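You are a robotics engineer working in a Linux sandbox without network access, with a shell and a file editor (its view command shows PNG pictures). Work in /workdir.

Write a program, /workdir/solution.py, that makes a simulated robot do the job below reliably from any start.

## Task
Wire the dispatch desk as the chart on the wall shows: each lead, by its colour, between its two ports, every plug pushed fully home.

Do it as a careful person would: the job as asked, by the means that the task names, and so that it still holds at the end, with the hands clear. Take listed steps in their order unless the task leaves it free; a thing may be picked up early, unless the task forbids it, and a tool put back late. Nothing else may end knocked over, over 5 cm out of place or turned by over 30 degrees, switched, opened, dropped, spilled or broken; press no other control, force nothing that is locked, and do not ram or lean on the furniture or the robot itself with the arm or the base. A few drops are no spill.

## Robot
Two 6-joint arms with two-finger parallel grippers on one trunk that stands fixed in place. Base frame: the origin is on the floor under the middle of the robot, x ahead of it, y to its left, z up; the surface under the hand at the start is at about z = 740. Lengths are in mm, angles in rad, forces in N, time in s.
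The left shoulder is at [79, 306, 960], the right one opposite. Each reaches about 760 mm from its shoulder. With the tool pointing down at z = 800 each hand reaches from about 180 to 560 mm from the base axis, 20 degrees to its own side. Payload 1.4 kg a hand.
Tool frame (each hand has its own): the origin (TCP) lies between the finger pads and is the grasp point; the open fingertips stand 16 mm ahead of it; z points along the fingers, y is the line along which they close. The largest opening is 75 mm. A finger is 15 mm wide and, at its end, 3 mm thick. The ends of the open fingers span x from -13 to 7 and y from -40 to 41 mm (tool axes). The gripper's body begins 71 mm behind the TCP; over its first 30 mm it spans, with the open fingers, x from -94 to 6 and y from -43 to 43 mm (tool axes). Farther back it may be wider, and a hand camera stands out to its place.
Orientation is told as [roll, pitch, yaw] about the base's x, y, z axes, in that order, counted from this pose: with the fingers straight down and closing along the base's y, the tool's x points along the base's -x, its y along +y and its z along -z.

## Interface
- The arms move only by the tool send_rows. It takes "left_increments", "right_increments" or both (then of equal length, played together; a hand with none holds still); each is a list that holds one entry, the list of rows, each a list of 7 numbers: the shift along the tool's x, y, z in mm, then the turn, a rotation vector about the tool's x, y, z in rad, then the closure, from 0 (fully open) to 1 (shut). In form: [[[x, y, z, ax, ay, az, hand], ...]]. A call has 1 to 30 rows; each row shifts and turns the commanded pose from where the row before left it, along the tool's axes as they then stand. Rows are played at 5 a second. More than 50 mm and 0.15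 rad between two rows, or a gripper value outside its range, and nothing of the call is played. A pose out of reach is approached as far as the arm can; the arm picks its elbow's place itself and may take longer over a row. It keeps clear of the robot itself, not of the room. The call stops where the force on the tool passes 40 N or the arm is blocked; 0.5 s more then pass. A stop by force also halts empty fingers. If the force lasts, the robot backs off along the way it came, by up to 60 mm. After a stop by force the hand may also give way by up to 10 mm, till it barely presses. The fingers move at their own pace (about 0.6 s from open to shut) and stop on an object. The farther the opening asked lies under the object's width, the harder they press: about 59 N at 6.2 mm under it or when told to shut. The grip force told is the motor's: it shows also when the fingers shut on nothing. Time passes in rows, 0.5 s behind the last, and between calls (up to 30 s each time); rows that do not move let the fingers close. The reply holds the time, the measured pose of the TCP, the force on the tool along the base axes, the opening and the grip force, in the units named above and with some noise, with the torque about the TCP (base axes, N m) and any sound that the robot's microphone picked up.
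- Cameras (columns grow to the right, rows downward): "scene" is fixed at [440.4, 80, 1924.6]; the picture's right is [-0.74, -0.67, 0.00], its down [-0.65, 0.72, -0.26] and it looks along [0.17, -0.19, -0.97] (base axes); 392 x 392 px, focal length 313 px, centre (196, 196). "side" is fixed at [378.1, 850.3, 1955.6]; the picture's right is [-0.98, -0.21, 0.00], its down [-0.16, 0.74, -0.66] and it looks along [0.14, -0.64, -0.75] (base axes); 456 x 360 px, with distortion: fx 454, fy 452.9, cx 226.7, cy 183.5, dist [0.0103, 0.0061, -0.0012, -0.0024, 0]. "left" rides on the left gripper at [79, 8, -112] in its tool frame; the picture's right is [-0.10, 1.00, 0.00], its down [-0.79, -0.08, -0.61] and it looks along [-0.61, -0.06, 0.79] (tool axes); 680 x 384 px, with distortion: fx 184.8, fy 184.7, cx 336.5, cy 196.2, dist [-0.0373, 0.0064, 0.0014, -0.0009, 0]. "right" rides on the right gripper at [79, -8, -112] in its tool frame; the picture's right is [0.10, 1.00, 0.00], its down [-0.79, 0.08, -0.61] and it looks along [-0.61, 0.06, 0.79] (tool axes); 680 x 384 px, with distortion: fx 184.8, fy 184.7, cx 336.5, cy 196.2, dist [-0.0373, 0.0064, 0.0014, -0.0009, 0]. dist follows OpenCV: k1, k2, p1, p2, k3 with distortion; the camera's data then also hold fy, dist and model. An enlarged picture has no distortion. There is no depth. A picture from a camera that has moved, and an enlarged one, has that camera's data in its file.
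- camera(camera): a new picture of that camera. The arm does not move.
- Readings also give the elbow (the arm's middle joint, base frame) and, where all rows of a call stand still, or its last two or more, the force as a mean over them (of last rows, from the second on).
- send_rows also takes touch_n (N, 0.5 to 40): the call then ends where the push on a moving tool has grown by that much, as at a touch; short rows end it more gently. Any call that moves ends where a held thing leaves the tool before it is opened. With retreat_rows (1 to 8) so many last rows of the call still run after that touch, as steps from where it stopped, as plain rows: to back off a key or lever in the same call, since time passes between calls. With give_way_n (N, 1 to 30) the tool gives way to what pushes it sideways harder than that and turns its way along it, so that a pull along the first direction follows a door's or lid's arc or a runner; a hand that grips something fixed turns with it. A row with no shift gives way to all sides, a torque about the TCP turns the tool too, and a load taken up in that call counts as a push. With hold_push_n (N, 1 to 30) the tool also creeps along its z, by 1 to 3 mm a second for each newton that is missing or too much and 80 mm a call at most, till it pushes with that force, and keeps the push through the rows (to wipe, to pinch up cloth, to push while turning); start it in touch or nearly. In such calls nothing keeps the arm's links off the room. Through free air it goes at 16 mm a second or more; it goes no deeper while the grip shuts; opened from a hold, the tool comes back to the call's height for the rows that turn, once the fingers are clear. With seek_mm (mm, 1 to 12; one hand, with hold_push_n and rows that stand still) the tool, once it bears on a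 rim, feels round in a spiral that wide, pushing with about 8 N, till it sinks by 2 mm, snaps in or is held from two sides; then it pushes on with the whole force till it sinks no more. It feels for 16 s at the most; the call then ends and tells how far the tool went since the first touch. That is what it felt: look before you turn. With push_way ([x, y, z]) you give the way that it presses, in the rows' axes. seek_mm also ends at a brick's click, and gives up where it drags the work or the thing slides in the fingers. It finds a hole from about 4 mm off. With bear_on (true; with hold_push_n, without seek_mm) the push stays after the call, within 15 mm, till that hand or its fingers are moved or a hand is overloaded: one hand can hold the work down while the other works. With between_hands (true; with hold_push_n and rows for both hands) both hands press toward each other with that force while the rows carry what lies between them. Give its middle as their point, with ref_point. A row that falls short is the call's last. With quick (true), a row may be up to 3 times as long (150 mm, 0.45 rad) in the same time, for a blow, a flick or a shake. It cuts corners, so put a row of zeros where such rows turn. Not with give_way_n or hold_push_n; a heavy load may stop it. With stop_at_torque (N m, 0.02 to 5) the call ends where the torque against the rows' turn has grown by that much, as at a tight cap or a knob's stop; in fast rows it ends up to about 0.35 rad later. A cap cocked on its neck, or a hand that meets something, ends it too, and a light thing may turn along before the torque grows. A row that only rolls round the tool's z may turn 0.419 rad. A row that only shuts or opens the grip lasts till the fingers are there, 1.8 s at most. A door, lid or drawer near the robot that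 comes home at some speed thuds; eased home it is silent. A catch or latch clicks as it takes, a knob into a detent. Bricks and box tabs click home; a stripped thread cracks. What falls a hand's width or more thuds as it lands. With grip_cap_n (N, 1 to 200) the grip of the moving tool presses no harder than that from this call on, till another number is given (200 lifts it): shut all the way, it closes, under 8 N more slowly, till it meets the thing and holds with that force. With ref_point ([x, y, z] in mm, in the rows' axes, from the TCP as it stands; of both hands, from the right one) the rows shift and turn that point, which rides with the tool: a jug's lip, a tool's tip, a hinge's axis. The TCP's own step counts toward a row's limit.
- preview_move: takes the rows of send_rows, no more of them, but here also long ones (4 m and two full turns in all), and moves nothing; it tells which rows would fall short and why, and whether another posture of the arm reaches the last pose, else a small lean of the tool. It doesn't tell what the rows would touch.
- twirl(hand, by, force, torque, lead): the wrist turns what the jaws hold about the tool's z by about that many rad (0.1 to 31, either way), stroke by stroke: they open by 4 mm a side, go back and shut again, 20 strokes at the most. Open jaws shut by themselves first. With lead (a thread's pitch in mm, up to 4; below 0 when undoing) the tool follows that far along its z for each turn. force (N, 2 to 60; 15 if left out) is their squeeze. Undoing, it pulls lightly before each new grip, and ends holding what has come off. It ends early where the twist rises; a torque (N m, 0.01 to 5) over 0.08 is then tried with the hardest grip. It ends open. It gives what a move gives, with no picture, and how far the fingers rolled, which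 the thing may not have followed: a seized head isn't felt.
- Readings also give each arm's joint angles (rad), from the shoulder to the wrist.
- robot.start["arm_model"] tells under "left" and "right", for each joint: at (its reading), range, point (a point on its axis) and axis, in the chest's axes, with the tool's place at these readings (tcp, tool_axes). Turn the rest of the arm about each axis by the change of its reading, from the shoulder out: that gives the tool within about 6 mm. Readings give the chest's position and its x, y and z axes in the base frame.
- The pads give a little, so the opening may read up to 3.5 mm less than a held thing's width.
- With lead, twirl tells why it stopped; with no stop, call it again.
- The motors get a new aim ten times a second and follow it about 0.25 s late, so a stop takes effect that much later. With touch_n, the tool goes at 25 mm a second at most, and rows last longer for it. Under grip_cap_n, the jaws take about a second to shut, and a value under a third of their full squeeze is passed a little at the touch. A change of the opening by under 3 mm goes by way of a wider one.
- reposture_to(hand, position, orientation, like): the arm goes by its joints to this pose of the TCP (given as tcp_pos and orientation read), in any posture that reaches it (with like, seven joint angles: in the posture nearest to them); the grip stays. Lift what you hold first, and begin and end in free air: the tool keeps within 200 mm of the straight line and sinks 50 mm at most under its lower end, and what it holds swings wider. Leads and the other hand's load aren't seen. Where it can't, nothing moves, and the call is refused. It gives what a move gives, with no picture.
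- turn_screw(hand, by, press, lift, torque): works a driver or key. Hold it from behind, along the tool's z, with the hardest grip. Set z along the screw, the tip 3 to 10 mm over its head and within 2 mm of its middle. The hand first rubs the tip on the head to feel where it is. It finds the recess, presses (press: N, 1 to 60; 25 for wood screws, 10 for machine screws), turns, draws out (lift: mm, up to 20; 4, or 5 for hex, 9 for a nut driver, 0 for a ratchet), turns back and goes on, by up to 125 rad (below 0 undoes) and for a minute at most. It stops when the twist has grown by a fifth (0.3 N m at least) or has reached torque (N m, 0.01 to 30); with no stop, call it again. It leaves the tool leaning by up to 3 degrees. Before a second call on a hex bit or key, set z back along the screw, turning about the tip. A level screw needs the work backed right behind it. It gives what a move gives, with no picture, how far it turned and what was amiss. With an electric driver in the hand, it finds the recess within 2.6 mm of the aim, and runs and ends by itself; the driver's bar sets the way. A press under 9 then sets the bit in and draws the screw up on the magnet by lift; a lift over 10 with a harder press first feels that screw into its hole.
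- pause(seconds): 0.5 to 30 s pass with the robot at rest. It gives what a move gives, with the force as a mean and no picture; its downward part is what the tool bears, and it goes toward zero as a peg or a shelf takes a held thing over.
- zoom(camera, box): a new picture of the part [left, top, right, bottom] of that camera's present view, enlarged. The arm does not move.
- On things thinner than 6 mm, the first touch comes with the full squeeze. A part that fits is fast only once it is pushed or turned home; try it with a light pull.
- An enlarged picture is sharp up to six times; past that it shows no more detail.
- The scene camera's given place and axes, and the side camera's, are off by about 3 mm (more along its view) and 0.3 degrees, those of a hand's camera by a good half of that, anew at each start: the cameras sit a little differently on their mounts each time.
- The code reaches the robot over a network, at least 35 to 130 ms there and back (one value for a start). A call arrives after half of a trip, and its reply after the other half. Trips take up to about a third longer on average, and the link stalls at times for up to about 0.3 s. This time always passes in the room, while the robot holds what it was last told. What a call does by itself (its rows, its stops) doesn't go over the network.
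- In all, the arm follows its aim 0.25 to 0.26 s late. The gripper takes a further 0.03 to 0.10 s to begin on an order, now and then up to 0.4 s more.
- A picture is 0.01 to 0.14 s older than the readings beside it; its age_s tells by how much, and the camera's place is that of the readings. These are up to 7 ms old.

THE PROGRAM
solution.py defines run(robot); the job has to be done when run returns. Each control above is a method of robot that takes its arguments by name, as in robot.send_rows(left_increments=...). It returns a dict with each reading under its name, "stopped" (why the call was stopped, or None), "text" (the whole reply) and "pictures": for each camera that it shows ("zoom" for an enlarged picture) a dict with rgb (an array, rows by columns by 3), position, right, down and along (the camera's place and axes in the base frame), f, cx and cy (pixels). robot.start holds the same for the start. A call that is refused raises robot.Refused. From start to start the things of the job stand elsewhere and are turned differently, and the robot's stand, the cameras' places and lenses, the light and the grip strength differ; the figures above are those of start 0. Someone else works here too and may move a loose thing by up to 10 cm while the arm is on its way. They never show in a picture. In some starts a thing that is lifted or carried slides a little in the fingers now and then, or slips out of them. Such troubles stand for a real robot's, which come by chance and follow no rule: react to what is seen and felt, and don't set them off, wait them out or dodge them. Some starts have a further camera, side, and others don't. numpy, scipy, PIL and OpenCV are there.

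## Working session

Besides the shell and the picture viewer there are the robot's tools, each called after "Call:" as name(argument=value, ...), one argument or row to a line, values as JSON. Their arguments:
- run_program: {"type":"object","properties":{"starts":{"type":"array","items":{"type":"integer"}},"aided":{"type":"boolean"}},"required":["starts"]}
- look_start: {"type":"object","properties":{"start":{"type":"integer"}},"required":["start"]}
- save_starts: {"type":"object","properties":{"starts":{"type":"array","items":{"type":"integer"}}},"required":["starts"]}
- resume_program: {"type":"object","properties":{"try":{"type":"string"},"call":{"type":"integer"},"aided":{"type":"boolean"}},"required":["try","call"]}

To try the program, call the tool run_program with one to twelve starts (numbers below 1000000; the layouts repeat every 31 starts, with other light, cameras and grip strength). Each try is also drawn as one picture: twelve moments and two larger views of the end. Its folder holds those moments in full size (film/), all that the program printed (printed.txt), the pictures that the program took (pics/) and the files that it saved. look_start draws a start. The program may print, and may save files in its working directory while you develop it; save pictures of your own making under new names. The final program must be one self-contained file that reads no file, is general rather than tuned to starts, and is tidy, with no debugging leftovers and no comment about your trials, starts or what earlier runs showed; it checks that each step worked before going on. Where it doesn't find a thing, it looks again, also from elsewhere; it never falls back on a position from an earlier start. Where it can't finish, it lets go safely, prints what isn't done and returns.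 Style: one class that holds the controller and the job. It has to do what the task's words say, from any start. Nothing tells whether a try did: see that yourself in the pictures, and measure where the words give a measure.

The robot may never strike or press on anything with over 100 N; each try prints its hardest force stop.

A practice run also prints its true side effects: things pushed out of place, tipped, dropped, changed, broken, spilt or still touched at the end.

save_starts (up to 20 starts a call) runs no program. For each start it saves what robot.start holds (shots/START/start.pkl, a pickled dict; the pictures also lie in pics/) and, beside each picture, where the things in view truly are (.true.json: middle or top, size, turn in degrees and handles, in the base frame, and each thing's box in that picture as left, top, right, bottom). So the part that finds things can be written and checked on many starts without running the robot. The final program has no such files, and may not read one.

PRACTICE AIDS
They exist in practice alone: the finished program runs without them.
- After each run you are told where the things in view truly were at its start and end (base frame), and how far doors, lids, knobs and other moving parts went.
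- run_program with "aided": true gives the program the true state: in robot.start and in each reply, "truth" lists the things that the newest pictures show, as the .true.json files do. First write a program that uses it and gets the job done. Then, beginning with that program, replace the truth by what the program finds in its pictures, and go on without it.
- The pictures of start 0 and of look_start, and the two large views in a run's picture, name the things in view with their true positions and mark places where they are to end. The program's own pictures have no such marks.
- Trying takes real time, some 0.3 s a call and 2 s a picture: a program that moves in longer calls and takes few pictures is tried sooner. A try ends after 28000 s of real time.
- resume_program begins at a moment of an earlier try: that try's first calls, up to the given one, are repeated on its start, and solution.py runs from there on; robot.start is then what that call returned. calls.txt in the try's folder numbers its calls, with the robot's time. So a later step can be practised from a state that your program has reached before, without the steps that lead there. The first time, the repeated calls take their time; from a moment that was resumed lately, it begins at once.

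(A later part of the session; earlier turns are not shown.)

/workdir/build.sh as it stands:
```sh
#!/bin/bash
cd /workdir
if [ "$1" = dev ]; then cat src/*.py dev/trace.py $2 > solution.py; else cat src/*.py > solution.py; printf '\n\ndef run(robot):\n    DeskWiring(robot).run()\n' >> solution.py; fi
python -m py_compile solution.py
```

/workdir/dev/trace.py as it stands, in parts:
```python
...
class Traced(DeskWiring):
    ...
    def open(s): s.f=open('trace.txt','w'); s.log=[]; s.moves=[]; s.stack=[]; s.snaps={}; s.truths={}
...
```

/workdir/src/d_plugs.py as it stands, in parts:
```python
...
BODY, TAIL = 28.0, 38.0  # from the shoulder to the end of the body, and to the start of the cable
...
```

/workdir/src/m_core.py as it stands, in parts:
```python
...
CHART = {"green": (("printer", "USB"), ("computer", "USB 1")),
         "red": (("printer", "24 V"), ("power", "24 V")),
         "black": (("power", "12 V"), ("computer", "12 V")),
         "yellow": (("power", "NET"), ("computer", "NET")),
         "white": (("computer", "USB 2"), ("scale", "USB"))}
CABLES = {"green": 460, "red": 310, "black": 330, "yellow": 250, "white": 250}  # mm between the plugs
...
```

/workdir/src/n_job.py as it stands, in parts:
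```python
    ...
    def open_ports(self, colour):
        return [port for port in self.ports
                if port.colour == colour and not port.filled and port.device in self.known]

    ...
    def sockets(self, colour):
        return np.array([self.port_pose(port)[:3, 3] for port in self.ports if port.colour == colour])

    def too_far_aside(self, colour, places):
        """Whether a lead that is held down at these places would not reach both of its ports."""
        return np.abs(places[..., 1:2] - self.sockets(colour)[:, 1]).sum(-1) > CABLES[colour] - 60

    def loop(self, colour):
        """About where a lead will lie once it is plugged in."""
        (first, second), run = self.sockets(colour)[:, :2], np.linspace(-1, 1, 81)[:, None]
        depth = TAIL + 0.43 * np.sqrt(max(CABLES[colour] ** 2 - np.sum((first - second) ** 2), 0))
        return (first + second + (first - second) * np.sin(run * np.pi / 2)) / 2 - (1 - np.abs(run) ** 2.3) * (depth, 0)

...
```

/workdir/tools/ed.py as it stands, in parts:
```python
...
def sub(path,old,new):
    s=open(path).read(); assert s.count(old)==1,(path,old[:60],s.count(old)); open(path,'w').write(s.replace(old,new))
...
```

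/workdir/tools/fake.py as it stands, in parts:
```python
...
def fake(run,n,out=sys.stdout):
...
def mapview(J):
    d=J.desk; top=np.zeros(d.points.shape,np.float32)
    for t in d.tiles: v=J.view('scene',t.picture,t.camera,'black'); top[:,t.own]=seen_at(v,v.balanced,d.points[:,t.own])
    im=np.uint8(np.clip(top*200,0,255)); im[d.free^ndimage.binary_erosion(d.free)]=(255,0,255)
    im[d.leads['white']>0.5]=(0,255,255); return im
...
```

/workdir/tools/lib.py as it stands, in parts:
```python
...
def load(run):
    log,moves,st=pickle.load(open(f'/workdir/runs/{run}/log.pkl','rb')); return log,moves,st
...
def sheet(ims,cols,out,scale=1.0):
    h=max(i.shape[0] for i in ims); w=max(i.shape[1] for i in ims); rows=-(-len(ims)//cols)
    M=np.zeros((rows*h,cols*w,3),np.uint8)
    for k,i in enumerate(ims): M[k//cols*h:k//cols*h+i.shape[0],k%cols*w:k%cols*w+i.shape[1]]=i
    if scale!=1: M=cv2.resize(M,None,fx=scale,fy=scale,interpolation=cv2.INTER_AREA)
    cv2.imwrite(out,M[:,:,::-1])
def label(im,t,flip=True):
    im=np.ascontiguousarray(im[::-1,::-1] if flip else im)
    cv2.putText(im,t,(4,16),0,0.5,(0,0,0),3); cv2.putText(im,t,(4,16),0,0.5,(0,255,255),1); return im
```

```bash
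cd /workdir && cat src/d_plugs.py | sed -n 270,400p; cat tools/t83.py; cat tools/t84.py; cat tools/fake.py; cat tools/ed.py; cat dev/trace.py
```

```text
    angles = np.linspace(0, 2 * np.pi, 64, endpoint=False)
    ways = np.column_stack([0 * angles, np.cos(angles) * plug.width, np.sin(angles) * plug.height]) / 2
    ways /= np.maximum(np.abs(np.cos(angles)), np.abs(np.sin(angles)))[:, None]
    reach = np.array([0, plug.width / 2 - radius, plug.height / 2 - radius])
    core = np.clip(ways, -reach, reach)
    normals = (ways - core) / np.linalg.norm(ways - core, axis=1, keepdims=True)
    return core + radius * normals, normals


def rim_scores(view, plug, places, normals, shifts):
    """For each shift of a plug, in its own axes, how well these rim points lie on edges of its colour."""
    def beside(image, way):
        return [seen_at(view, image, apply(plug, places + side * way + shifts[:, None])) for side in (-1, 1)]

    across, along = (np.linalg.norm(np.subtract(*beside(view.shades, 0.3 * way)), axis=2)
                     for way in (normals, np.cross(normals, (1, 0, 0))))
    inside, outside = beside(view.like, 0.7 * normals)
    return np.mean((across - along) / (across + along + 0.15) * (0.6 + 0.4 * inside) + 0.4 * (inside - outside), 1)


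def rear_scores(view, kind, face, shifts):
    places, normals = body_rim(kind)
    beside_cable = np.abs(places[:, 1]) > 3
    return rim_scores(view, face, places[beside_cable], normals[beside_cable], shifts)


def rear_faces(view, kind, prior):
    """The likeliest poses of a held plug's rear face, at different heights, each with its score."""
    shifts, rolls = grid((6, 3), (1.5, 0.3), (9, 0.3)), np.array([0] if kind == "barrel" else [0, 6, -6, 12, -12])
    faces = [prior @ pose(about("x", roll), (0.8 - BODY, 0, 0)) for roll in rolls]
    scores = (np.array([rear_scores(view, kind, face, shifts) for face in faces])
              - np.linalg.norm(shifts[:, :2] / (50, 20), axis=1) - np.abs(rolls[:, None]) / 150)
    found = []
    for _ in range(4):
        face, shift = np.unravel_index(scores.argmax(), scores.shape)
        found.append((scores.max(), faces[face] @ pose(None, shifts[shift])))
        scores[:, np.abs(shifts[:, 2] - shifts[shift, 2]) < 1.7] = -1
    return found


def fit_held(view, earlier, kind, prior):
    """Finds a plug between the fingers: its place by its rear face, its pitch by its front edge.

    The top mirrors what lies ahead, so its edge is also sought in earlier views of the same hold.
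    """
    def front_scores(each):
        return (rim_scores(each, ahead, places[top], normals[top], shifts)
                - 0.3 * seen_at(each, each.like, apply(ahead, beyond)).mean(1))

    (places, normals), size, length = body_rim(kind), PLUGS[kind], BODY - 1.6
    view.shades = np.log(blur(view.balanced, view.picture["f"] / 1000) + 0.05)
    top = (normals[:, 2] > 0.7) & (np.abs(places[:, 1]) < size.width / 2 - 1.8)
    shifts, faces, fits = grid((0, 1), (0.6, 0.3), (13, 0.15)), rear_faces(view, kind, prior), []
    beyond = corners(0, range(-3, 4), np.arange(1, 6) + size.height / 2) + shifts[:, None]
    view.rear_score = faces[0][0]
    for rear, face in faces:
        eye, ahead = apply(inverse(face), view.camera[:3, 3]), face @ pose(None, (length, 0, 0))
        top_shown = shifts[:, 2] - length * (eye[2] - size.height / 2) / eye[0]
        alike = [each for each in earlier
                 if rear_scores(each, kind, face, grid((0, 1), (0.3, 0.3), (0.3, 0.3))).max() > 0.8 * each.rear_score]
        front = np.mean([front_scores(each) for each in [view] + alike], axis=0)
        front = np.where(top_shown < 2.2, np.minimum(front, 0.3), front) - (top_shown < -1)
        slid = (inverse(prior) @ face)[2, 3] + shifts[:, 2] / 3
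        scores = front + rear - np.linalg.norm(shifts / (1, 10, 45), axis=1) - np.abs(slid) / 25
        _, left, up = shifts[scores.argmax()] / length
        fits.append(Record(pose=face @ pose(turn((0, -up, left))) @ pose(None, (BODY - 0.8, 0, 0)), score=scores.max()))
    return max(fits, key=lambda fit: fit.score)


def find_fingertip(view, tip):
    """How well a fingertip stands out, and how far from its place it is seen, in a view in the tool's frame."""
    backs, mirror = np.arange(1.5, 13, 1.5)[:, None], (1, np.sign(tip[1]), 1)
    places = np.vstack([(0, 1.3, 0) + backs * (0, 0.165, -1), (0, -1.5, 0) + backs * (-1, 0, -0.1),
                        corners(0, np.linspace(-0.6, 0.8, 6), 0)])
    normals = np.repeat([(0, 1, 0), (0, -1, 0), (1, 0, 0.3)], (8, 8, 6), axis=0)
    shifts, shade = grid((7, 0.2), (6, 0.2), (0, 1)), np.log(view.balanced.max(-1) + 0.05)
    scores = np.mean([np.tanh(np.subtract(*(seen_at(view, shade, tip + (places + way * normals) * mirror + shifts[:, None])
                                            for way in (step, -step)))) for step in (0.35, 0.9)], axis=(0, 2))
    return scores.max(), shifts[scores.argmax()]


def find_cable(like, points):
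    """Places along the thin lines in a map of one colour, with the lines' directions in degrees."""
    xx, xy, yy = (ndimage.gaussian_filter(like, 2.5, order) for order in ((2, 0), (1, 1), (0, 2)))
    ridge = np.hypot(xx - yy, 2 * xy) - xx - yy
    on = (ridge > 0.08) & (ridge > 0.93 * ndimage.maximum_filter(ridge, 5)) & (blur(like, 4) < 0.57)
    return points[on], np.degrees(np.arctan2(2 * xy, xx - yy)[on] / 2)


def lead_pieces(own, rest):
    """Numbers the pieces of a lead in its map, leaving out specks and what has more of the other colours."""
    labels = ndimage.label((own > 0.4) & (own > rest - 0.3), np.ones((3, 3)))[0]
    kept = [label for label, box in enumerate(ndimage.find_objects(labels), 1)
            if max(labels[box].shape) > 22 and (own[box] - rest[box])[labels[box] == label].mean() > 0.55]
    return labels * np.isin(labels, kept)


def follow_lead(labels, passable, inland):
    """The pixels along a lead's pieces from end to end, and the steps between them at which it is hidden.

    It is followed from the piece that lies most out in the open, as `inland` tells.
    """
    pixels = np.argwhere(labels)
    pixels = pixels[::len(pixels) // 700 + 1]
    pieces, steps = labels[tuple(pixels.T)], cdist(pixels, pixels)
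    bridged = np.all([passable[tuple(np.int32(part * pixels + (1 - part) * pixels[:, None]).T)]
                      for part in (0.2, 0.4, 0.6, 0.8)], axis=0)
    costs = (steps + 2 * np.maximum(0, steps - 5)) * ((steps < 12) | (bridged & (steps < 150)))
    course = [np.argmax(pieces == np.bincount(pieces, inland[tuple(pixels.T)]).argmax())]
    for _ in range(2):
        far, before = dijkstra(costs, indices=course[0], return_predecessors=True)
        course = [np.argmax(np.where(np.isinf(far), -1, far))]
    while before[course[-1]] >= 0:
        course.append(before[course[-1]])
    return pixels[course], np.flatnonzero(np.diff(pieces[course]))


def same_plug(one, other):
    along, across = np.abs(about("z", -heading(one)) @ (middle_of(other) - middle_of(one)))[:2]
    return along < 24 and across < 9


def grasp_on(height, yaw, lean, at):
    """The tool's pose on a plug: fingertips level with its underside, `at` mm behind the shoulder."""
    tool = leaning((0, 0, 0), yaw, lean)
    tips = apply(tool, FINGERTIP)
    touch = np.average(tips, axis=0, weights=np.exp(-tips[:, 2] / 5))
    return shifted(tool, (-at - touch[0], 0, -height / 2 - tips[:, 2].min()))
# trace on first surveys
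from fake import *
import pickle
D=pickle.load(open('view/firsts.pkl','rb')); seen={}
for run,d in sorted(D.items(),key=lambda kv:int(kv[0].split('start')[1])%31):
    J,e=fake(run,d['n'],open('/dev/null','w')); t=time.time(); T=J.desk.traces
    L={c:np.linalg.norm(np.diff(t_.course,axis=0),axis=1).sum()-CABLES[c]-76 for c,t_ in T.items()}
    harms={(a,b):J.harm(a,b) for a,b in permutations(CHART,2)}
    o=min(permutations(CHART),key=lambda o:sum(harms[p] for p in combinations(o,2)))
    extra='| '+''.join(c[0] for c in o)+' '+' '.join(f"{a[0]}{b[0]}{harms[a,b]:.1f}" for a,b in combinations(o,2) if harms[a,b]>0.55)
    print(int(run.split('start')[1])%31,run[9:],' '.join(f"{c[0]}<{o[0]}" for c in T for p,o in T[c].under),' '.join(f"{c[0]}{l:+.0f}" for c,l in L.items() if abs(l)>20),extra,flush=True)
print(time.time()-t)
from fake import *
ims=[];R={c:[] for c in CHART}
for d in sorted(glob.glob('runs/028_start*')+glob.glob('runs/022_start*')):
    run=d[5:]; log,moves,st=load(run); n=[e for e in log if e['name']=='scene'][-3]['n']
    J,e=fake(run,n,open('/dev/null','w')); im=mapview(J); o=J.desk.points[0,0,:2]
    for c in CHART:
        lp=J.loop(c); co=J.desk.traces[c].course; R[c].append(round(co[:,0].min()-lp[:,0].min()))
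        cv2.polylines(im,[np.int32((lp-o)[:,::-1])],False,(0,0,255),1)
    ims.append(label(im,run))
for c in R: print(c,sorted(R[c]))
sheet(ims[::2],3,'view/a.png',0.55)
# dry run of survey + planning on logged scene pictures: fake.py run n
from t25 import *
exec(open('/workdir/dev/trace.py').read())
def fake(run,n,out=sys.stdout):
    log,moves,st=load(run); es=[e for e in log if n<=e['n']<n+3]; it=iter(es)
    class R:
        start=st; Refused=Exception
        def zoom(s,camera,box): return {'text':'','pictures':{'zoom':pic(next(it))}}
    os.chdir('/tmp'); J=Traced(R()); os.chdir('/workdir'); J.f=out; e=es[0]
    J.state[:len(e['state'])]=e['state']; J.registered=bool(J.state[J.scene].any()); n_=len(e['doubt']); J.doubt[:n_,:n_]=e['doubt']; J.doubt+=np.diag(np.diag(J.doubt))*1e-4; J.readings=e['readings']; J.known=set(DEVICES); J.sought=set()
    for p,f in zip(J.ports,e['filled']): p.filled=f
    for h in J.hands: h.parked=True
    J.survey(); return J,e
def mapview(J):
    d=J.desk; top=np.zeros(d.points.shape,np.float32)
    for t in d.tiles: v=J.view('scene',t.picture,t.camera,'black'); top[:,t.own]=seen_at(v,v.balanced,d.points[:,t.own])
    im=np.uint8(np.clip(top*200,0,255)); im[d.free^ndimage.binary_erosion(d.free)]=(255,0,255)
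    im[d.leads['white']>0.5]=(0,255,255); return im
if __name__=='__main__':
    ims=[]
    for a in sys.argv[1:]:
        run,n=a.split(':'); J,e=fake(run,int(n)); print('next',J.next_lead(),[J.shows_plug(p) for p in J.ports if p.filled]); ims.append(label(mapview(J),a))
        for c in CHART:
            if J.open_ports(c):
                pairs=J.assign(c,DeskWiring.search_from_above(J,c)); t=time.time(); g=DeskWiring.next_grasp(J,pairs)
                print(c,brief([p[1] for p in pairs]),g and _h(J,g)[1:4],round(time.time()-t,1))
    sheet(ims,2,'view/a.png',0.65)
import re
def sub(path,old,new):
    s=open(path).read(); assert s.count(old)==1,(path,old[:60],s.count(old)); open(path,'w').write(s.replace(old,new))
def method(path,name,new,indent='    '):
    s=open(path).read(); m=re.search(rf'^{indent}def {name}\(.*?(?=^{indent}(def |# ----|@)|\Z)',s,re.S|re.M); assert m,name
    tail=re.search(r'\n*\Z',m.group(0)).group(0)
    open(path,'w').write(s[:m.start()]+(new.strip('\n')+tail if new else '')+s[m.end():])
M,N,D='src/m_core.py','src/n_job.py','src/d_plugs.py'


import pickle, time, traceback, copy
np.set_printoptions(precision=1,suppress=True,linewidth=200)
CAP=2200
def extra(st): return [l for l in st['text'].split('\n') if not l.startswith(('left_','right_','t:','chest','left joints','right joints','stops so far'))]
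def show(T): return np.r_[T[:3,3],np.degrees(turn_vector(T[:3,:3]))]
class Enough(BaseException): pass
class Proxy:
    def __init__(s,r,start=None,n=0): s.r=r; s.start=start or r.start; s.Refused=r.Refused; s.n=n; s.truth=r.start.get('truth'); s.t0=r.start['t']; s.dead=False
    def __getattr__(s,k):
        def call(**kw):
            if s.dead: raise Enough()
            s.n+=1; out=getattr(s.r,k)(**kw); s.truth=out.get('truth',s.truth); s.dead=out.get('t',0)>s.t0+CAP
            return out
        return call
class Traced(DeskWiring):
    def __init__(s,robot):
        super().__init__(Proxy(robot)); s.open()
    def open(s): s.f=open('trace.txt','w'); s.log=[]; s.moves=[]; s.stack=[]; s.snaps={}; s.truths={}
    def snap(s): s.snaps[s.robot.n]=copy.deepcopy({k:v for k,v in vars(s).items() if k not in('robot','f','log','moves','stack','snaps','truths','desk','readings','run')})
    def say(s,*a): print(f"[{s.robot.n} {s.readings['t']:.0f}]"+' '*len(s.stack),*a,file=s.f,flush=True)
    def true_plug(s,h,colour=None,dev=None):
        colour=colour or h.plug.colour
        T=[t for t in s.robot.truth or [] if t['name']==colour+' plug']
        if not T: return ''
        t=min(T,key=lambda t:np.linalg.norm(t['centre']-s.tool(h)[:3,3]))
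        return f"TRUE {t['centre']} yaw {wrap(t['yaw']+90)} tilt {t['tilt']} "+' '.join(f"dev {d['centre'][:2]} {wrap(d['yaw']+90)}" for d in s.robot.truth if d['name'].split()[-1]==dev and 'yaw' in d)
    def enlarged(s,name,pixel,factor):
        p=super().enlarged(name,pixel,factor); h={h.name:h for h in s.hands}.get(name)
        s.log.append(dict(n=s.robot.n,name=name,stack=list(s.stack),picture={k:v for k,v in p.items() if k!='rgb'},png=cv2.imencode('.png',p['rgb'])[1].tobytes(),truth=s.robot.truth,state=s.state.copy(),doubt=np.float32(s.doubt),
            camera=s.camera(h) if h else None,tool=s.tool(h) if h else None,plug={**vars(h.plug),'views':{}} if h and h.plug else None,readings={k:v for k,v in s.readings.items() if k not in('pictures','truth','arm_model')},desk=s.desk_colours.get(name),
            port=dict(vars(s.port)) if getattr(s,'port',None) else None,guess=getattr(s,'guess',None),filled=[p.filled for p in s.ports]))
        return p
    def play(s,h,postures):
        ok=super().play(h,postures); e=extra(s.readings)
        s.moves.append((s.robot.n,h.name,list(s.stack),joint_angles(h.arm,h.aim),s.read_angles(h),s.readings[h.name+'_wrist_force'],len(postures),s.readings[h.name+'_opening'])); s.truths[s.robot.n]=s.robot.truth
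        if e: s.say('!',e)
        return ok
def hook(name,before=None,after=None):
    if not hasattr(DeskWiring,name): return
    def f(s,*a,**k):
        if name=='step': s.snap()
        if before: s.say(name,*before(s,*a))
        s.stack.append(name); t=time.process_time()
        try: r=getattr(DeskWiring,name)(s,*a,**k)
        except Exception as e:
            if not getattr(e,'said',0): s.say('SETBACK',e); e.said=1
            raise
        finally: s.stack.pop()
        if after: s.say(name,'->',*after(s,r,*a),f'cpu {time.process_time()-t:.1f}' if time.process_time()-t>1 else '')
        return r
    setattr(Traced,name,f)
def _h(s,g):
    s.port=p=g.port; s.guess=g.plug; return (p.colour,p.device,g.way,g.gap,'CROWDED'*int(g.crowded),round(g.cost),middle_of(g.plug)[:2].round(),round(heading(g.plug)))
def _i(s,p): s.port=p; return (p.colour,p.device)
brief=lambda r:','.join(f"({f.kind} {middle_of(f.pose)[0]:.0f} {middle_of(f.pose)[1]:.0f} {heading(f.pose):.0f} m{f.merit:.2f})" for f in r)
force=lambda s,h:s.readings[h.name+'_wrist_force']
heldtip=lambda s,h: show(leaning((0,0,0),0,LEAN)@s.held(h))
hook('handle',_h)
hook('tug',lambda s,c,e:(c,e))
hook('tug_goal',None,lambda s,r,h,t,sp,*a:(h.name,sp,r[:3,3]))
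hook('inspect',_i,lambda s,r,p:(p.filled,))
hook("discover",None,lambda s,r,*a:(r,))
hook("look_at_fingers",None,lambda s,r,h:(h.fingers_seen,s.state[h.mount][:3]))
hook("track",None,lambda s,r,*a:(r,))
hook('find_devices',None,lambda s,r:[s.state[p].round(1) for n,p in s.devices.items()])
hook('survey',None,lambda s,r:(s.state[s.scene],s.desk.edge,round(s.desk.front)))
hook('register',lambda s:[s.state[p].round(1) for n,p in s.devices.items()],lambda s,r:[s.state[p].round(1) for n,p in s.devices.items()])
hook('search_from_above',None,lambda s,r,c:(c,brief(r),))
hook('search_by_hand',None,lambda s,r,c:(c,brief(r),))
hook('next_grasp',None,lambda s,r,p:(len(p),))
hook('look_at_lying',None,lambda s,r,h,c,*a:(r.kind,round(r.merit,2),apply(r.pose,((PLUGS[r.kind].tip[0]-38)/2,0,0)),np.round(attitude(r.pose)),s.true_plug(h,c)))
hook('grip',None,lambda s,r,h,o:(round(o,1),r,'z',round(apply(s.tool(h),FINGERTIP)[:,2].min()-DESK,1),force(s,h)))
hook('measure_hold',None,lambda s,r,h,*a:(round(r,2),heldtip(s,h)))
hook('look_at_port',None,lambda s,r,h,p,*a:(bool(r),s.tip(h,p) if h.plug else '',s.state[s.devices[p.device]],s.true_plug(h,p.colour,p.device)))
hook('aim',None,lambda s,r,h,p,o:(o,s.tip(h,p),force(s,h),s.true_plug(h)))
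hook('feed',None,lambda s,r,h,p,o:(s.tip(h,p),force(s,h),s.true_plug(h,None,p.device)))
hook('press',None,lambda s,r,h,p,F,*a:(f'F {F:.1f}',s.tip(h,p),show(inverse(s.port_pose(p))@s.tool(h)@s.held(h))[3:],force(s,h),s.true_plug(h,None,p.device)))
hook('push_home',None,lambda s,r,*a:(r,))
hook('back_out',None,lambda s,r,*a:(r,))
hook('resting_place',None,lambda s,r,h,*a:(middle_of(r[1]).round(),np.round(attitude(r[1])),h.name[0],round(r[0])))
for n in ('advance','grip_in_port','seat','step','take','bring','lay_down','let_go','travel','steer'): hook(n)
hook('tighten',_i)
hook('turn_flat',lambda s,h,p:(h.name,),lambda s,r,h,p:(h.plug.on_side,))
hook('meeting_place',None,lambda s,r,h,p:(middle_of(r[0]),np.round(attitude(r[0])),[np.round(g[:3,0],1) for g in r[1]]))
hook('find_offered',None,lambda s,r,h,g:(r-(s.tool(h)@s.held(h))[:3,3],s.true_plug(h)))
hook('grip_nose'); hook('press_tight')
hook('look_at_seated',None,lambda s,r,p:(r[0].name,None if r[1] is None else show(inverse(s.port_pose(p))@r[1])))
hook('descend',None,lambda s,r,*a:(round(r,1),))
def go(J):
    try: J.run()
    except Enough: print('time cap')
    except Exception: J.say(traceback.format_exc()); print(traceback.format_exc()[-400:])
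    finally:
        pickle.dump((J.log,J.moves,dict(J.robot.start)),open('log.pkl','wb')); pickle.dump(J.snaps,open('snaps.pkl','wb')); pickle.dump(J.truths,open('truths.pkl','wb'))
def resumed(robot,run,n):
    J=Traced.__new__(Traced); vars(J).update(pickle.load(open(f'/workdir/runs/{run}/snaps.pkl','rb'))[n])
    J.robot=Proxy(robot,pickle.load(open(f'/workdir/runs/{run}/log.pkl','rb'))[2],n); J.readings=robot.start; J.desk=None; J.open(); vars(J).setdefault('to_tighten',[]); [vars(p).setdefault('fumbles',0) for p in J.ports]; [vars(h).setdefault('wary',False) for h in J.hands]
    return J
def run(robot): go(Traced(robot))
def resumed_mid(robot,run,n):
    S=pickle.load(open(f'/workdir/runs/{run}/snaps.pkl','rb')); J=resumed(robot,run,max(k for k in S if k<=n)); J.robot.n=n
    log,moves,_=pickle.load(open(f'/workdir/runs/{run}/log.pkl','rb')); e=[e for e in log if e['n']<=n][-1]; m=[m for m in moves if m[0]<=n][-1]
    h=J.hands[m[1]=='right']; J.state=e['state']; J.doubt=np.float64(e['doubt']); J.doubt+=np.diag(np.diag(J.doubt))*1e-4; h.aim=arm_chain(h.arm,m[3])[0]; h.parked=False
    if e['plug']: h.plug=Record(**e['plug']); h.opening=0.0
    J.port=[p for p in J.ports if (p.colour,p.device)==(e['port']['colour'],e['port']['device'])][0]
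    return J,h,J.port
```

```bash
cd /workdir && cat > tools/t85.py <<'EOF'
from fake import *
import pickle
R=[]
for d in sorted(glob.glob('runs/028_start*')+glob.glob('runs/022_start*')):
    run=d[5:]; log,moves,st=load(run); n=[e for e in log if e['name']=='scene'][-3]['n']
    J,e=fake(run,n,open('/dev/null','w'))
    for c in CHART:
        if not J.open_ports(c): R.append((run,c,J.sockets(c)[:,:2],J.desk.traces[c].course[:,:2]))
pickle.dump(R,open('view/loops.pkl','wb'))
EOF
cd tools && time python t85.py 2>&1 | tail -3; cd .. ; ls view/loops.pkl tools/view 2>/dev/null; cat tools/t25.py | head -30
```

```text
    pickle.dump(R,open('view/loops.pkl','wb'))
                  ~~~~^^^^^^^^^^^^^^^^^^^^^^^
FileNotFoundError: [Errno 2] No such file or directory: 'view/loops.pkl'
from lib import *
def setup(e,st):
    class R: start=st
    J=DeskWiring(R()); h={h.name:h for h in J.hands}.get(e['name']); J.state[:len(e['state'])]=e['state']; J.readings=e['readings']; J.known=set(DEVICES)
    if h and e['plug']: h.plug=Record(**e['plug'])
    if e['desk'] is not None: J.desk_colours[e['name']]=e['desk']
    for p,f in zip(J.ports,e['filled']): p.filled=f
    return J,h
if __name__=='__main__':
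    ims=[];seen={}
    for s in (1,3):
        log,moves,st=load(f'011_start{s}')
        for e in log:
            if e['stack'][-1:]==['measure_hold']:
                k=(e['plug']['colour'],e['plug']['kind'],'first' if e['stack'][-2]=='handle' else e['port']['device'])
                if k in seen or (k[2]!='first' and k[0]!='black'): continue
                seen[k]=1; J,h=setup(e,st); p=pic(e); q=J.measure_hold(h,p); im=p['rgb'].copy(); draw_plug(im,p,k[1],h.plug.in_camera)
                ims.append(label(im[40:340,190:490],f"{s} {e['n']} {k[0]} {k[2]} {q:.2f}"))
    sheet(ims,4,'view/a.png')
real	0m0.412s
user	0m0.527s
sys	0m0.044s
```

```bash
cd /workdir && time python tools/t85.py 2>&1 | tail -3; cat > tools/t86.py <<'EOF'
from lib import *
import pickle
R=pickle.load(open('view/loops.pkl','rb'))
for c in CHART:
    print(c,[(round(abs(s[0,1]-s[1,1])),round(abs(s[0,0]-s[1,0])),round(s[:,0].mean()-co[:,0].min())) for r,cc,s,co in sorted(R,key=lambda r:abs(r[2][0,1]-r[2][1,1])) if cc==c])
EOF
python tools/t86.py
```

```text
green [(369, 26, 135), (374, 14, 132), (374, 33, 134), (376, 9, 136), (376, 7, 125), (378, 5, 126), (378, 5, 129), (379, 4, 127), (379, 26, 122), (379, 11, 116), (379, 2, 130), (381, 2, 128), (381, 11, 123), (382, 26, 133), (382, 18, 117), (382, 32, 128), (383, 30, 111), (383, 28, 129), (383, 29, 115), (383, 1, 118), (384, 19, 109), (384, 1, 121), (399, 3, 101)]
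red [(69, 14, 140), (69, 14, 156), (72, 13, 166), (74, 19, 166), (75, 6, 160), (75, 2, 161), (75, 7, 168), (76, 8, 164), (76, 16, 159), (78, 21, 163), (78, 26, 169), (78, 14, 168), (78, 16, 166), (79, 2, 168), (80, 13, 95), (81, 19, 163), (81, 18, 160), (81, 17, 159), (82, 8, 165), (82, 19, 159), (82, 26, 164), (82, 8, 166), (83, 9, 164), (84, 1, 160)]
black [(153, 2, 157), (153, 1, 145), (153, 0, 107), (153, 1, 156), (153, 2, 155), (153, 0, 157), (153, 2, 154), (153, 3, 151), (153, 0, 153), (153, 0, 157), (154, 1, 157), (154, 0, 153), (154, 1, 152), (154, 0, 160), (154, 4, 155), (154, 3, 159), (155, 2, 150), (155, 2, 160), (155, 4, 157), (155, 1, 157), (155, 0, 156), (155, 1, 157), (156, 2, 161), (170, 8, 99)]
yellow [(65, 1, 139), (65, 1, 114), (65, 0, 135), (65, 1, 137), (65, 1, 137), (65, 0, 139), (65, 1, 137), (65, 0, 140), (65, 1, 137), (65, 0, 138), (66, 0, 140), (66, 0, 146), (66, 1, 131), (66, 1, 141), (66, 1, 143), (66, 2, 138), (67, 1, 139), (67, 2, 139), (67, 3, 137), (67, 0, 139), (67, 0, 140), (67, 0, 137), (68, 2, 138), (82, 13, 125)]
white [(87, 10, 129), (99, 1, 126), (100, 2, 126), (100, 3, 124), (100, 0, 130), (100, 0, 126), (100, 19, 135), (100, 0, 126), (100, 2, 130), (100, 2, 128), (101, 16, 134), (101, 14, 134), (102, 8, 133), (102, 11, 132), (103, 33, 131), (103, 16, 129), (104, 16, 132), (104, 12, 131), (105, 11, 131), (105, 13, 129), (106, 28, 131), (107, 16, 132), (107, 16, 130), (107, 16, 132)]
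real	0m13.513s
user	0m12.961s
sys	0m0.753s
```

```bash
cd /workdir && python - <<'EOF'
exec(open('tools/ed.py').read())
sub(N,"depth = TAIL + 0.43 * np.sqrt(max(CABLES[colour] ** 2 - np.sum((first - second) ** 2), 0))","depth = TAIL + 0.47 * np.sqrt(CABLES[colour] * max(CABLES[colour] - np.linalg.norm(first - second), 0))")
EOF
./build.sh dev; python tools/t83.py; python tools/t84.py
```

```text
0 0 r<b w<b  | ygbrw 
0 22010 r<b w<b  | ygbrw 
1 1024 r<w  | ybgwr 
2 2017  g-429 b-179 | ygbrw yg1.5
2 2017  g+38 | ygbrw 
3 3010   | ybgrw 
4 4 y<w w<r  | brwyg br1.0 by1.0 rw2.5 wy1.3
4 4003 y<w w<r  | brwyg br1.0 by1.0 rw2.5 wy1.1
4 19007 y<w w<r  | brwyg br1.0 by1.0 rw2.5 wy1.0
4 19007 y<w w<r  | brwyg br1.0 by1.0 rw2.5 wy1.1
4 4003 y<w w<r  | brwyg br1.0 by1.0 rw2.4 wy1.1
5 5   | ygbrw 
5 5027   | ygbrw 
5 26014   | ygbrw 
6 6 g<r  | rygbw rg1.2 yb0.8 gb0.7
6 6020 g<r  | rygbw rg1.1 yb0.7 gb0.8
6 6020 g<r  | rygbw rg1.1 yb0.6 gb0.7
7 7   | ybgrw 
7 7013   | ybgrw 
8 8 g<b  | bygrw 
8 11013 g<b  | bygrw 
8 16004 g<b  | bygrw 
9 9 r<y r<b b<y  | ybgrw yr2.2 br1.0 gr1.0
9 12037 r<y r<b b<y  | ybgrw yr2.2 br1.0 gr1.0
9 23011 r<y r<b b<y  | ybgrw yr2.2 br1.0 gr1.0
9 12037 r<y r<b b<y  | ybgrw yr2.2 br1.0 gr1.0
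10 10 g<b  | bgyrw by1.0
11 11 r<w w<r  | ybgrw rw2.7
12 12 g<y  | ygbwr 
12 13001 g<y  | ygbwr 
13 13 g<b  | bygrw by1.0 bg1.5
13 8011 g<b  | bygrw by1.0 bg1.5
13 20008 g<b  | bygrw by1.0 bg1.5
14 14 g<b g<b r<b y<b w<b  | bygrw by1.1
14 9035 g<b g<b r<b y<b w<b  | bygrw by1.1
14 27015 g<b g<b r<b y<b w<b  | bygrw by1.2
14 9035 g<b g<b r<b y<b w<b  | bygrw by1.1
15 15   | ygbrw gb1.0 gr0.7
16 16 g<r r<g w<g  | rgwyb rg2.5 rw2.0 gw2.2 gy0.9 gb0.6 wy0.9 wb1.1
16 10029 g<r r<g w<g  | rybgw rg2.5 rw2.0 yw1.5 bw1.5 gw2.2
16 10029 g<r r<g w<g  | rybgw rg2.5 rw2.0 yw1.5 bw1.5 gw2.2
17 17   | ybgrw 
17 17005   | ybgrw 
18 18   | ybgrw 
18 24012   | ygbrw 
19 19   | ygbrw 
20 20 g<b g<y  | ybgrw 
21 21 r<w b<g  | gybwr gb1.7
21 14002 r<w b<g  | ygbwr gb1.8
22 22 g<b g<y r<w w<r  | ybgwr wr2.7
22 21009 g<b g<y r<w w<r  | ybgwr wr2.7
23 23 b<y  | gybrw 
23 28016 b<y  | gybrw 
24 24 w<r  | ybgrw 
25 25 y<r  | rgywb 
26 26   | rybgw rb2.0 rg1.0
26 18006   | rybgw rb2.0 rg1.0
26 18006   | rybgw rb2.0 rg1.0
27 27   | ybrgw 
27 25013   | ybrgw 
28 28   | bygrw by1.0
29 29 g<b  | ybgrw bg0.9
30 30   | bygrw by1.0
30 15003   | bygrw by1.0
0.006285667419433594
green [-6, -5, -2, -1, -1, 0, 0, 0, 0, 0, 2, 4, 5, 5, 6, 8, 9, 10, 12, 13, 16, 17, 17, 30]
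red [-5, -5, -4, -3, -3, -2, -1, -1, -1, -1, 0, 0, 1, 1, 2, 3, 4, 4, 4, 5, 6, 11, 27, 69]
black [-10, -9, -9, -8, -6, -6, -6, -6, -6, -5, -5, -5, -4, -4, -3, -2, -2, -1, -1, 1, 1, 6, 44, 47]
yellow [-7, -4, -2, -1, -1, -1, -1, -1, 0, 0, 0, 0, 0, 1, 2, 2, 2, 2, 2, 2, 4, 8, 10, 26]
white [-5, -5, -5, -5, -5, -4, -4, -4, -4, -3, -3, -3, -2, -1, -1, -1, -1, 1, 3, 3, 3, 3, 4, 5]
```

View /workdir/view/a.png

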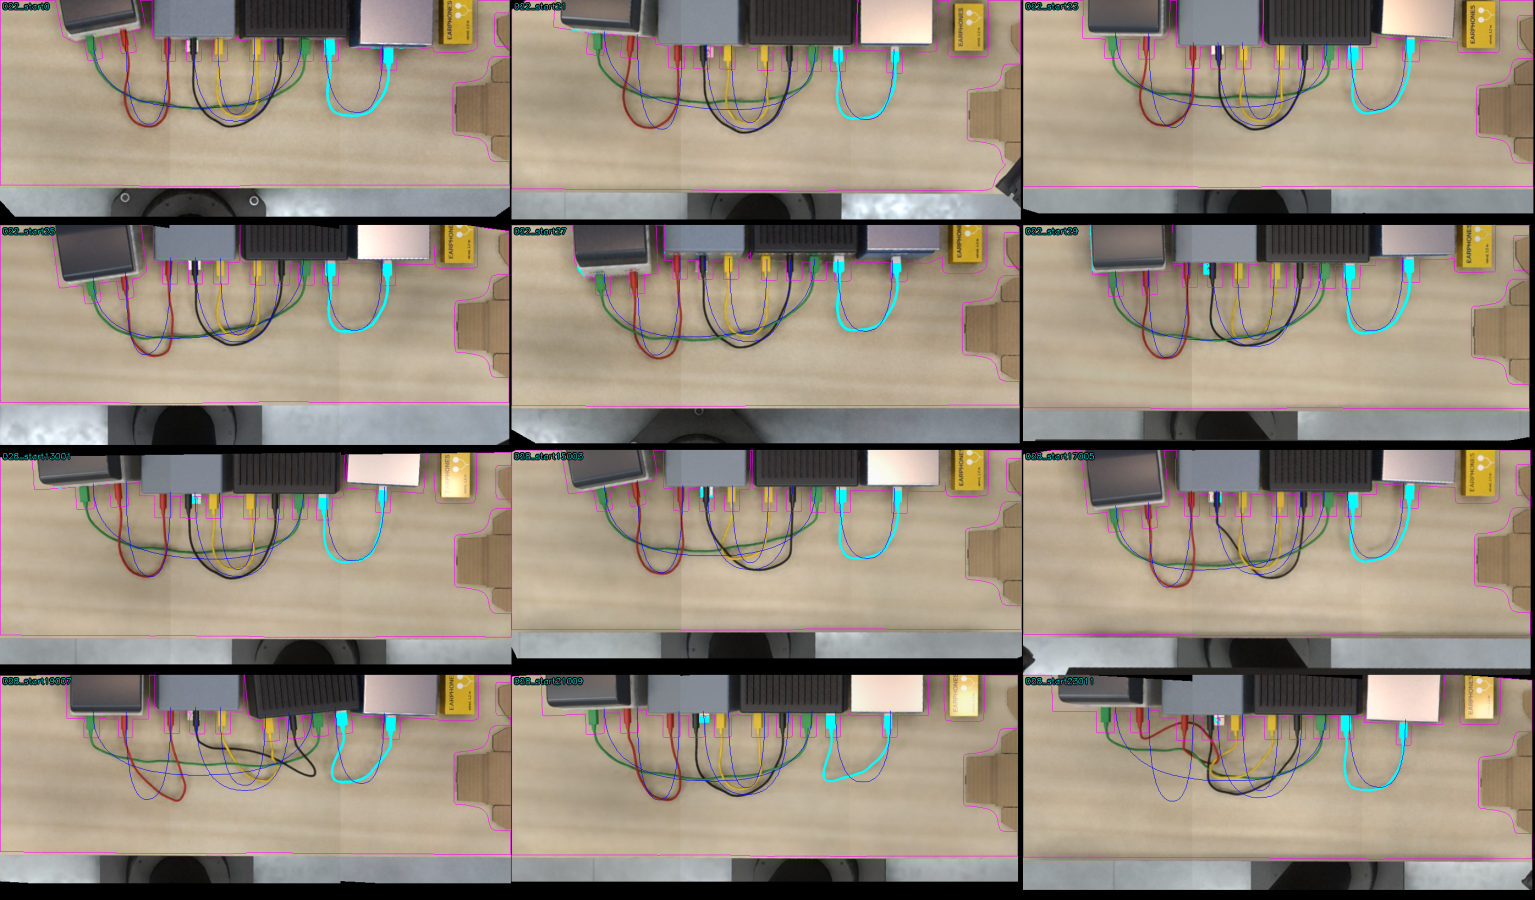

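```bash
cd /workdir && cat > tools/t87.py <<'EOF'
from fake import *
ims=[]
for a in sys.argv[1:]:
    run,n=a.split(':'); J,e=fake(run,int(n),open('/dev/null','w')); im=mapview(J); o=J.desk.points[0,0,:2]
    for c in CHART:
        if J.open_ports(c) and c in J.desk.traces:
            t=J.desk.traces[c]
            cv2.polylines(im,[np.int32((t.course[:,:2]-o)[:,::-1])],False,(0,0,255),1)
            for p,oc in t.under:
                cv2.circle(im,tuple(int(v) for v in (p[:2]-o)[::-1]),9,(255,0,0) if J.too_far_aside(c,p) else (0,160,0),2)
                print(a,c,'under',oc,p.round(),'wired' if not J.open_ports(oc) else 'loose',J.too_far_aside(c,p))
    ims.append(label(im,a))
sheet(ims,2,'view/a.png',0.8)
EOF
python tools/t87.py 030_start19007:554 030_start4003:284 030_start10029:778 030_start6020:712
```

```text
Traceback (most recent call last):
  File "/workdir/tools/t87.py", line 4, in <module>
    run,n=a.split(':'); J,e=fake(run,int(n),open('/dev/null','w')); im=mapview(J); o=J.desk.points[0,0,:2]
                            ~~~~^^^^^^^^^^^^^^^^^^^^^^^^^^^^^^^^^^
  File "/workdir/tools/fake.py", line 13, in fake
    J.survey(); return J,e
    ~~~~~~~~^^
  File "<string>", line 46, in f
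  File "<string>", line 1301, in survey
  File "<string>", line 30, in enlarged
  File "<string>", line 1005, in enlarged
  File "<string>", line 14, in call
  File "/workdir/tools/fake.py", line 8, in zoom
    def zoom(s,camera,box): return {'text':'','pictures':{'zoom':pic(next(it))}}
                                                                     ~~~~^^^^
StopIteration
```

View /workdir/view/a.png

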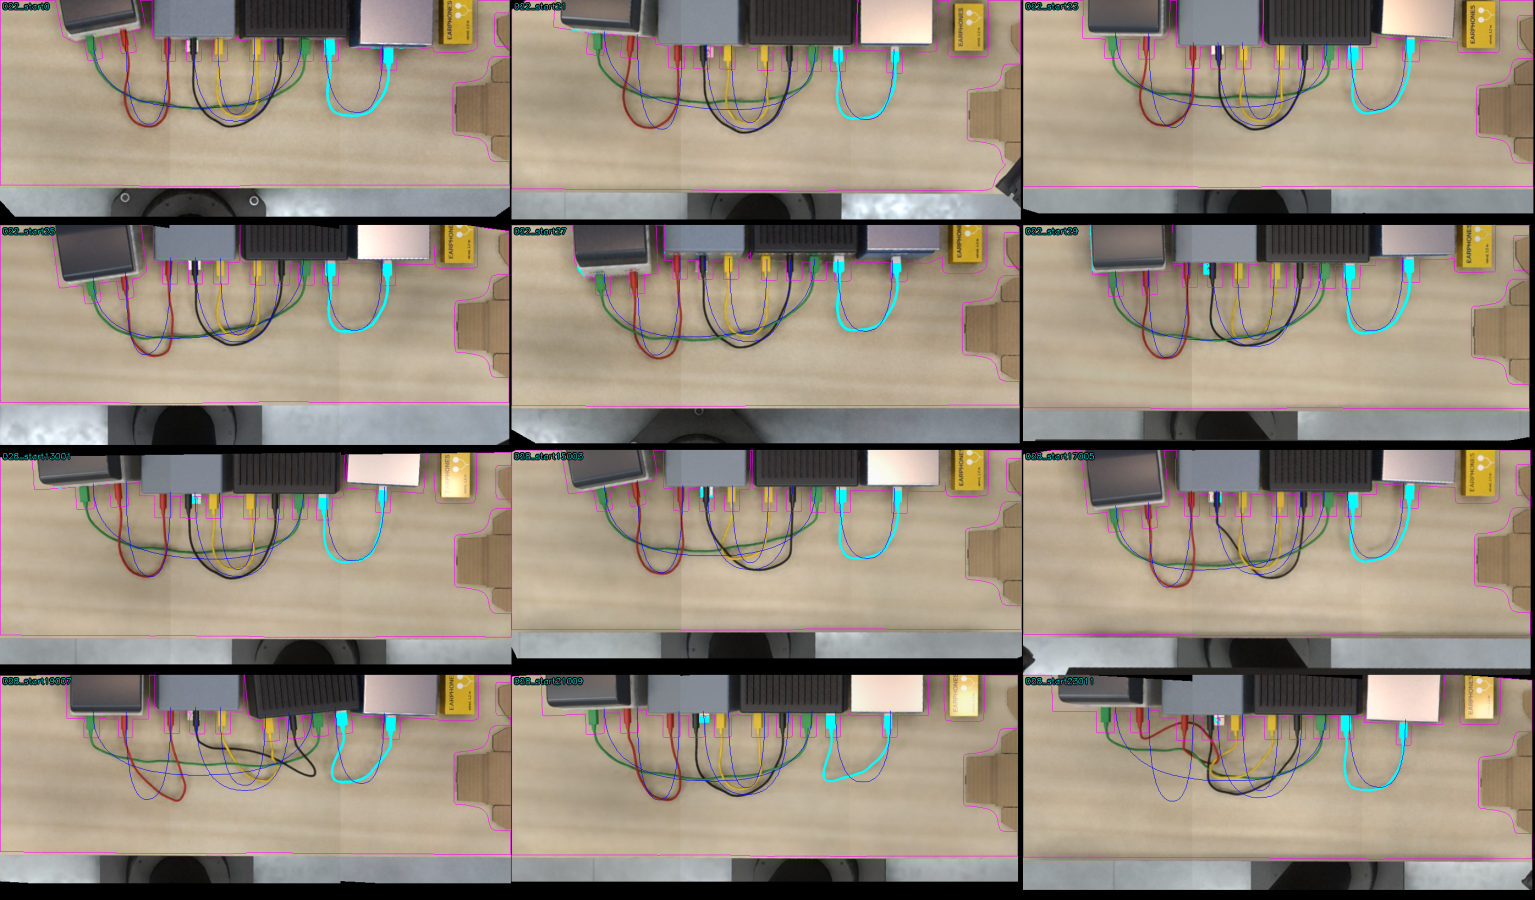

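```bash
cd /workdir && sed -i 's/J,e=fake(run,int(n),/J,e=fake(run,int(n)-2,/' tools/t87.py && python tools/t87.py 030_start19007:554 030_start4003:284 030_start10029:778 030_start6020:712
```

```text
030_start19007:554 red under yellow [442. -74. 746.] wired True
030_start4003:284 white under yellow [ 397. -100.  746.] wired True
030_start4003:284 white under black [ 401. -168.  746.] wired True
030_start10029:778 white under red [394.  65. 746.] wired True
030_start10029:778 white under yellow [458. -92. 746.] wired True
030_start10029:778 white under black [ 470. -136.  746.] wired True
030_start10029:778 white under green [ 478. -172.  746.] wired True
030_start6020:712 green under yellow [336. -97. 746.] wired False
030_start6020:712 green under black [ 340. -131.  746.] wired False
030_start6020:712 green under white [ 346. -226.  746.] wired True
```

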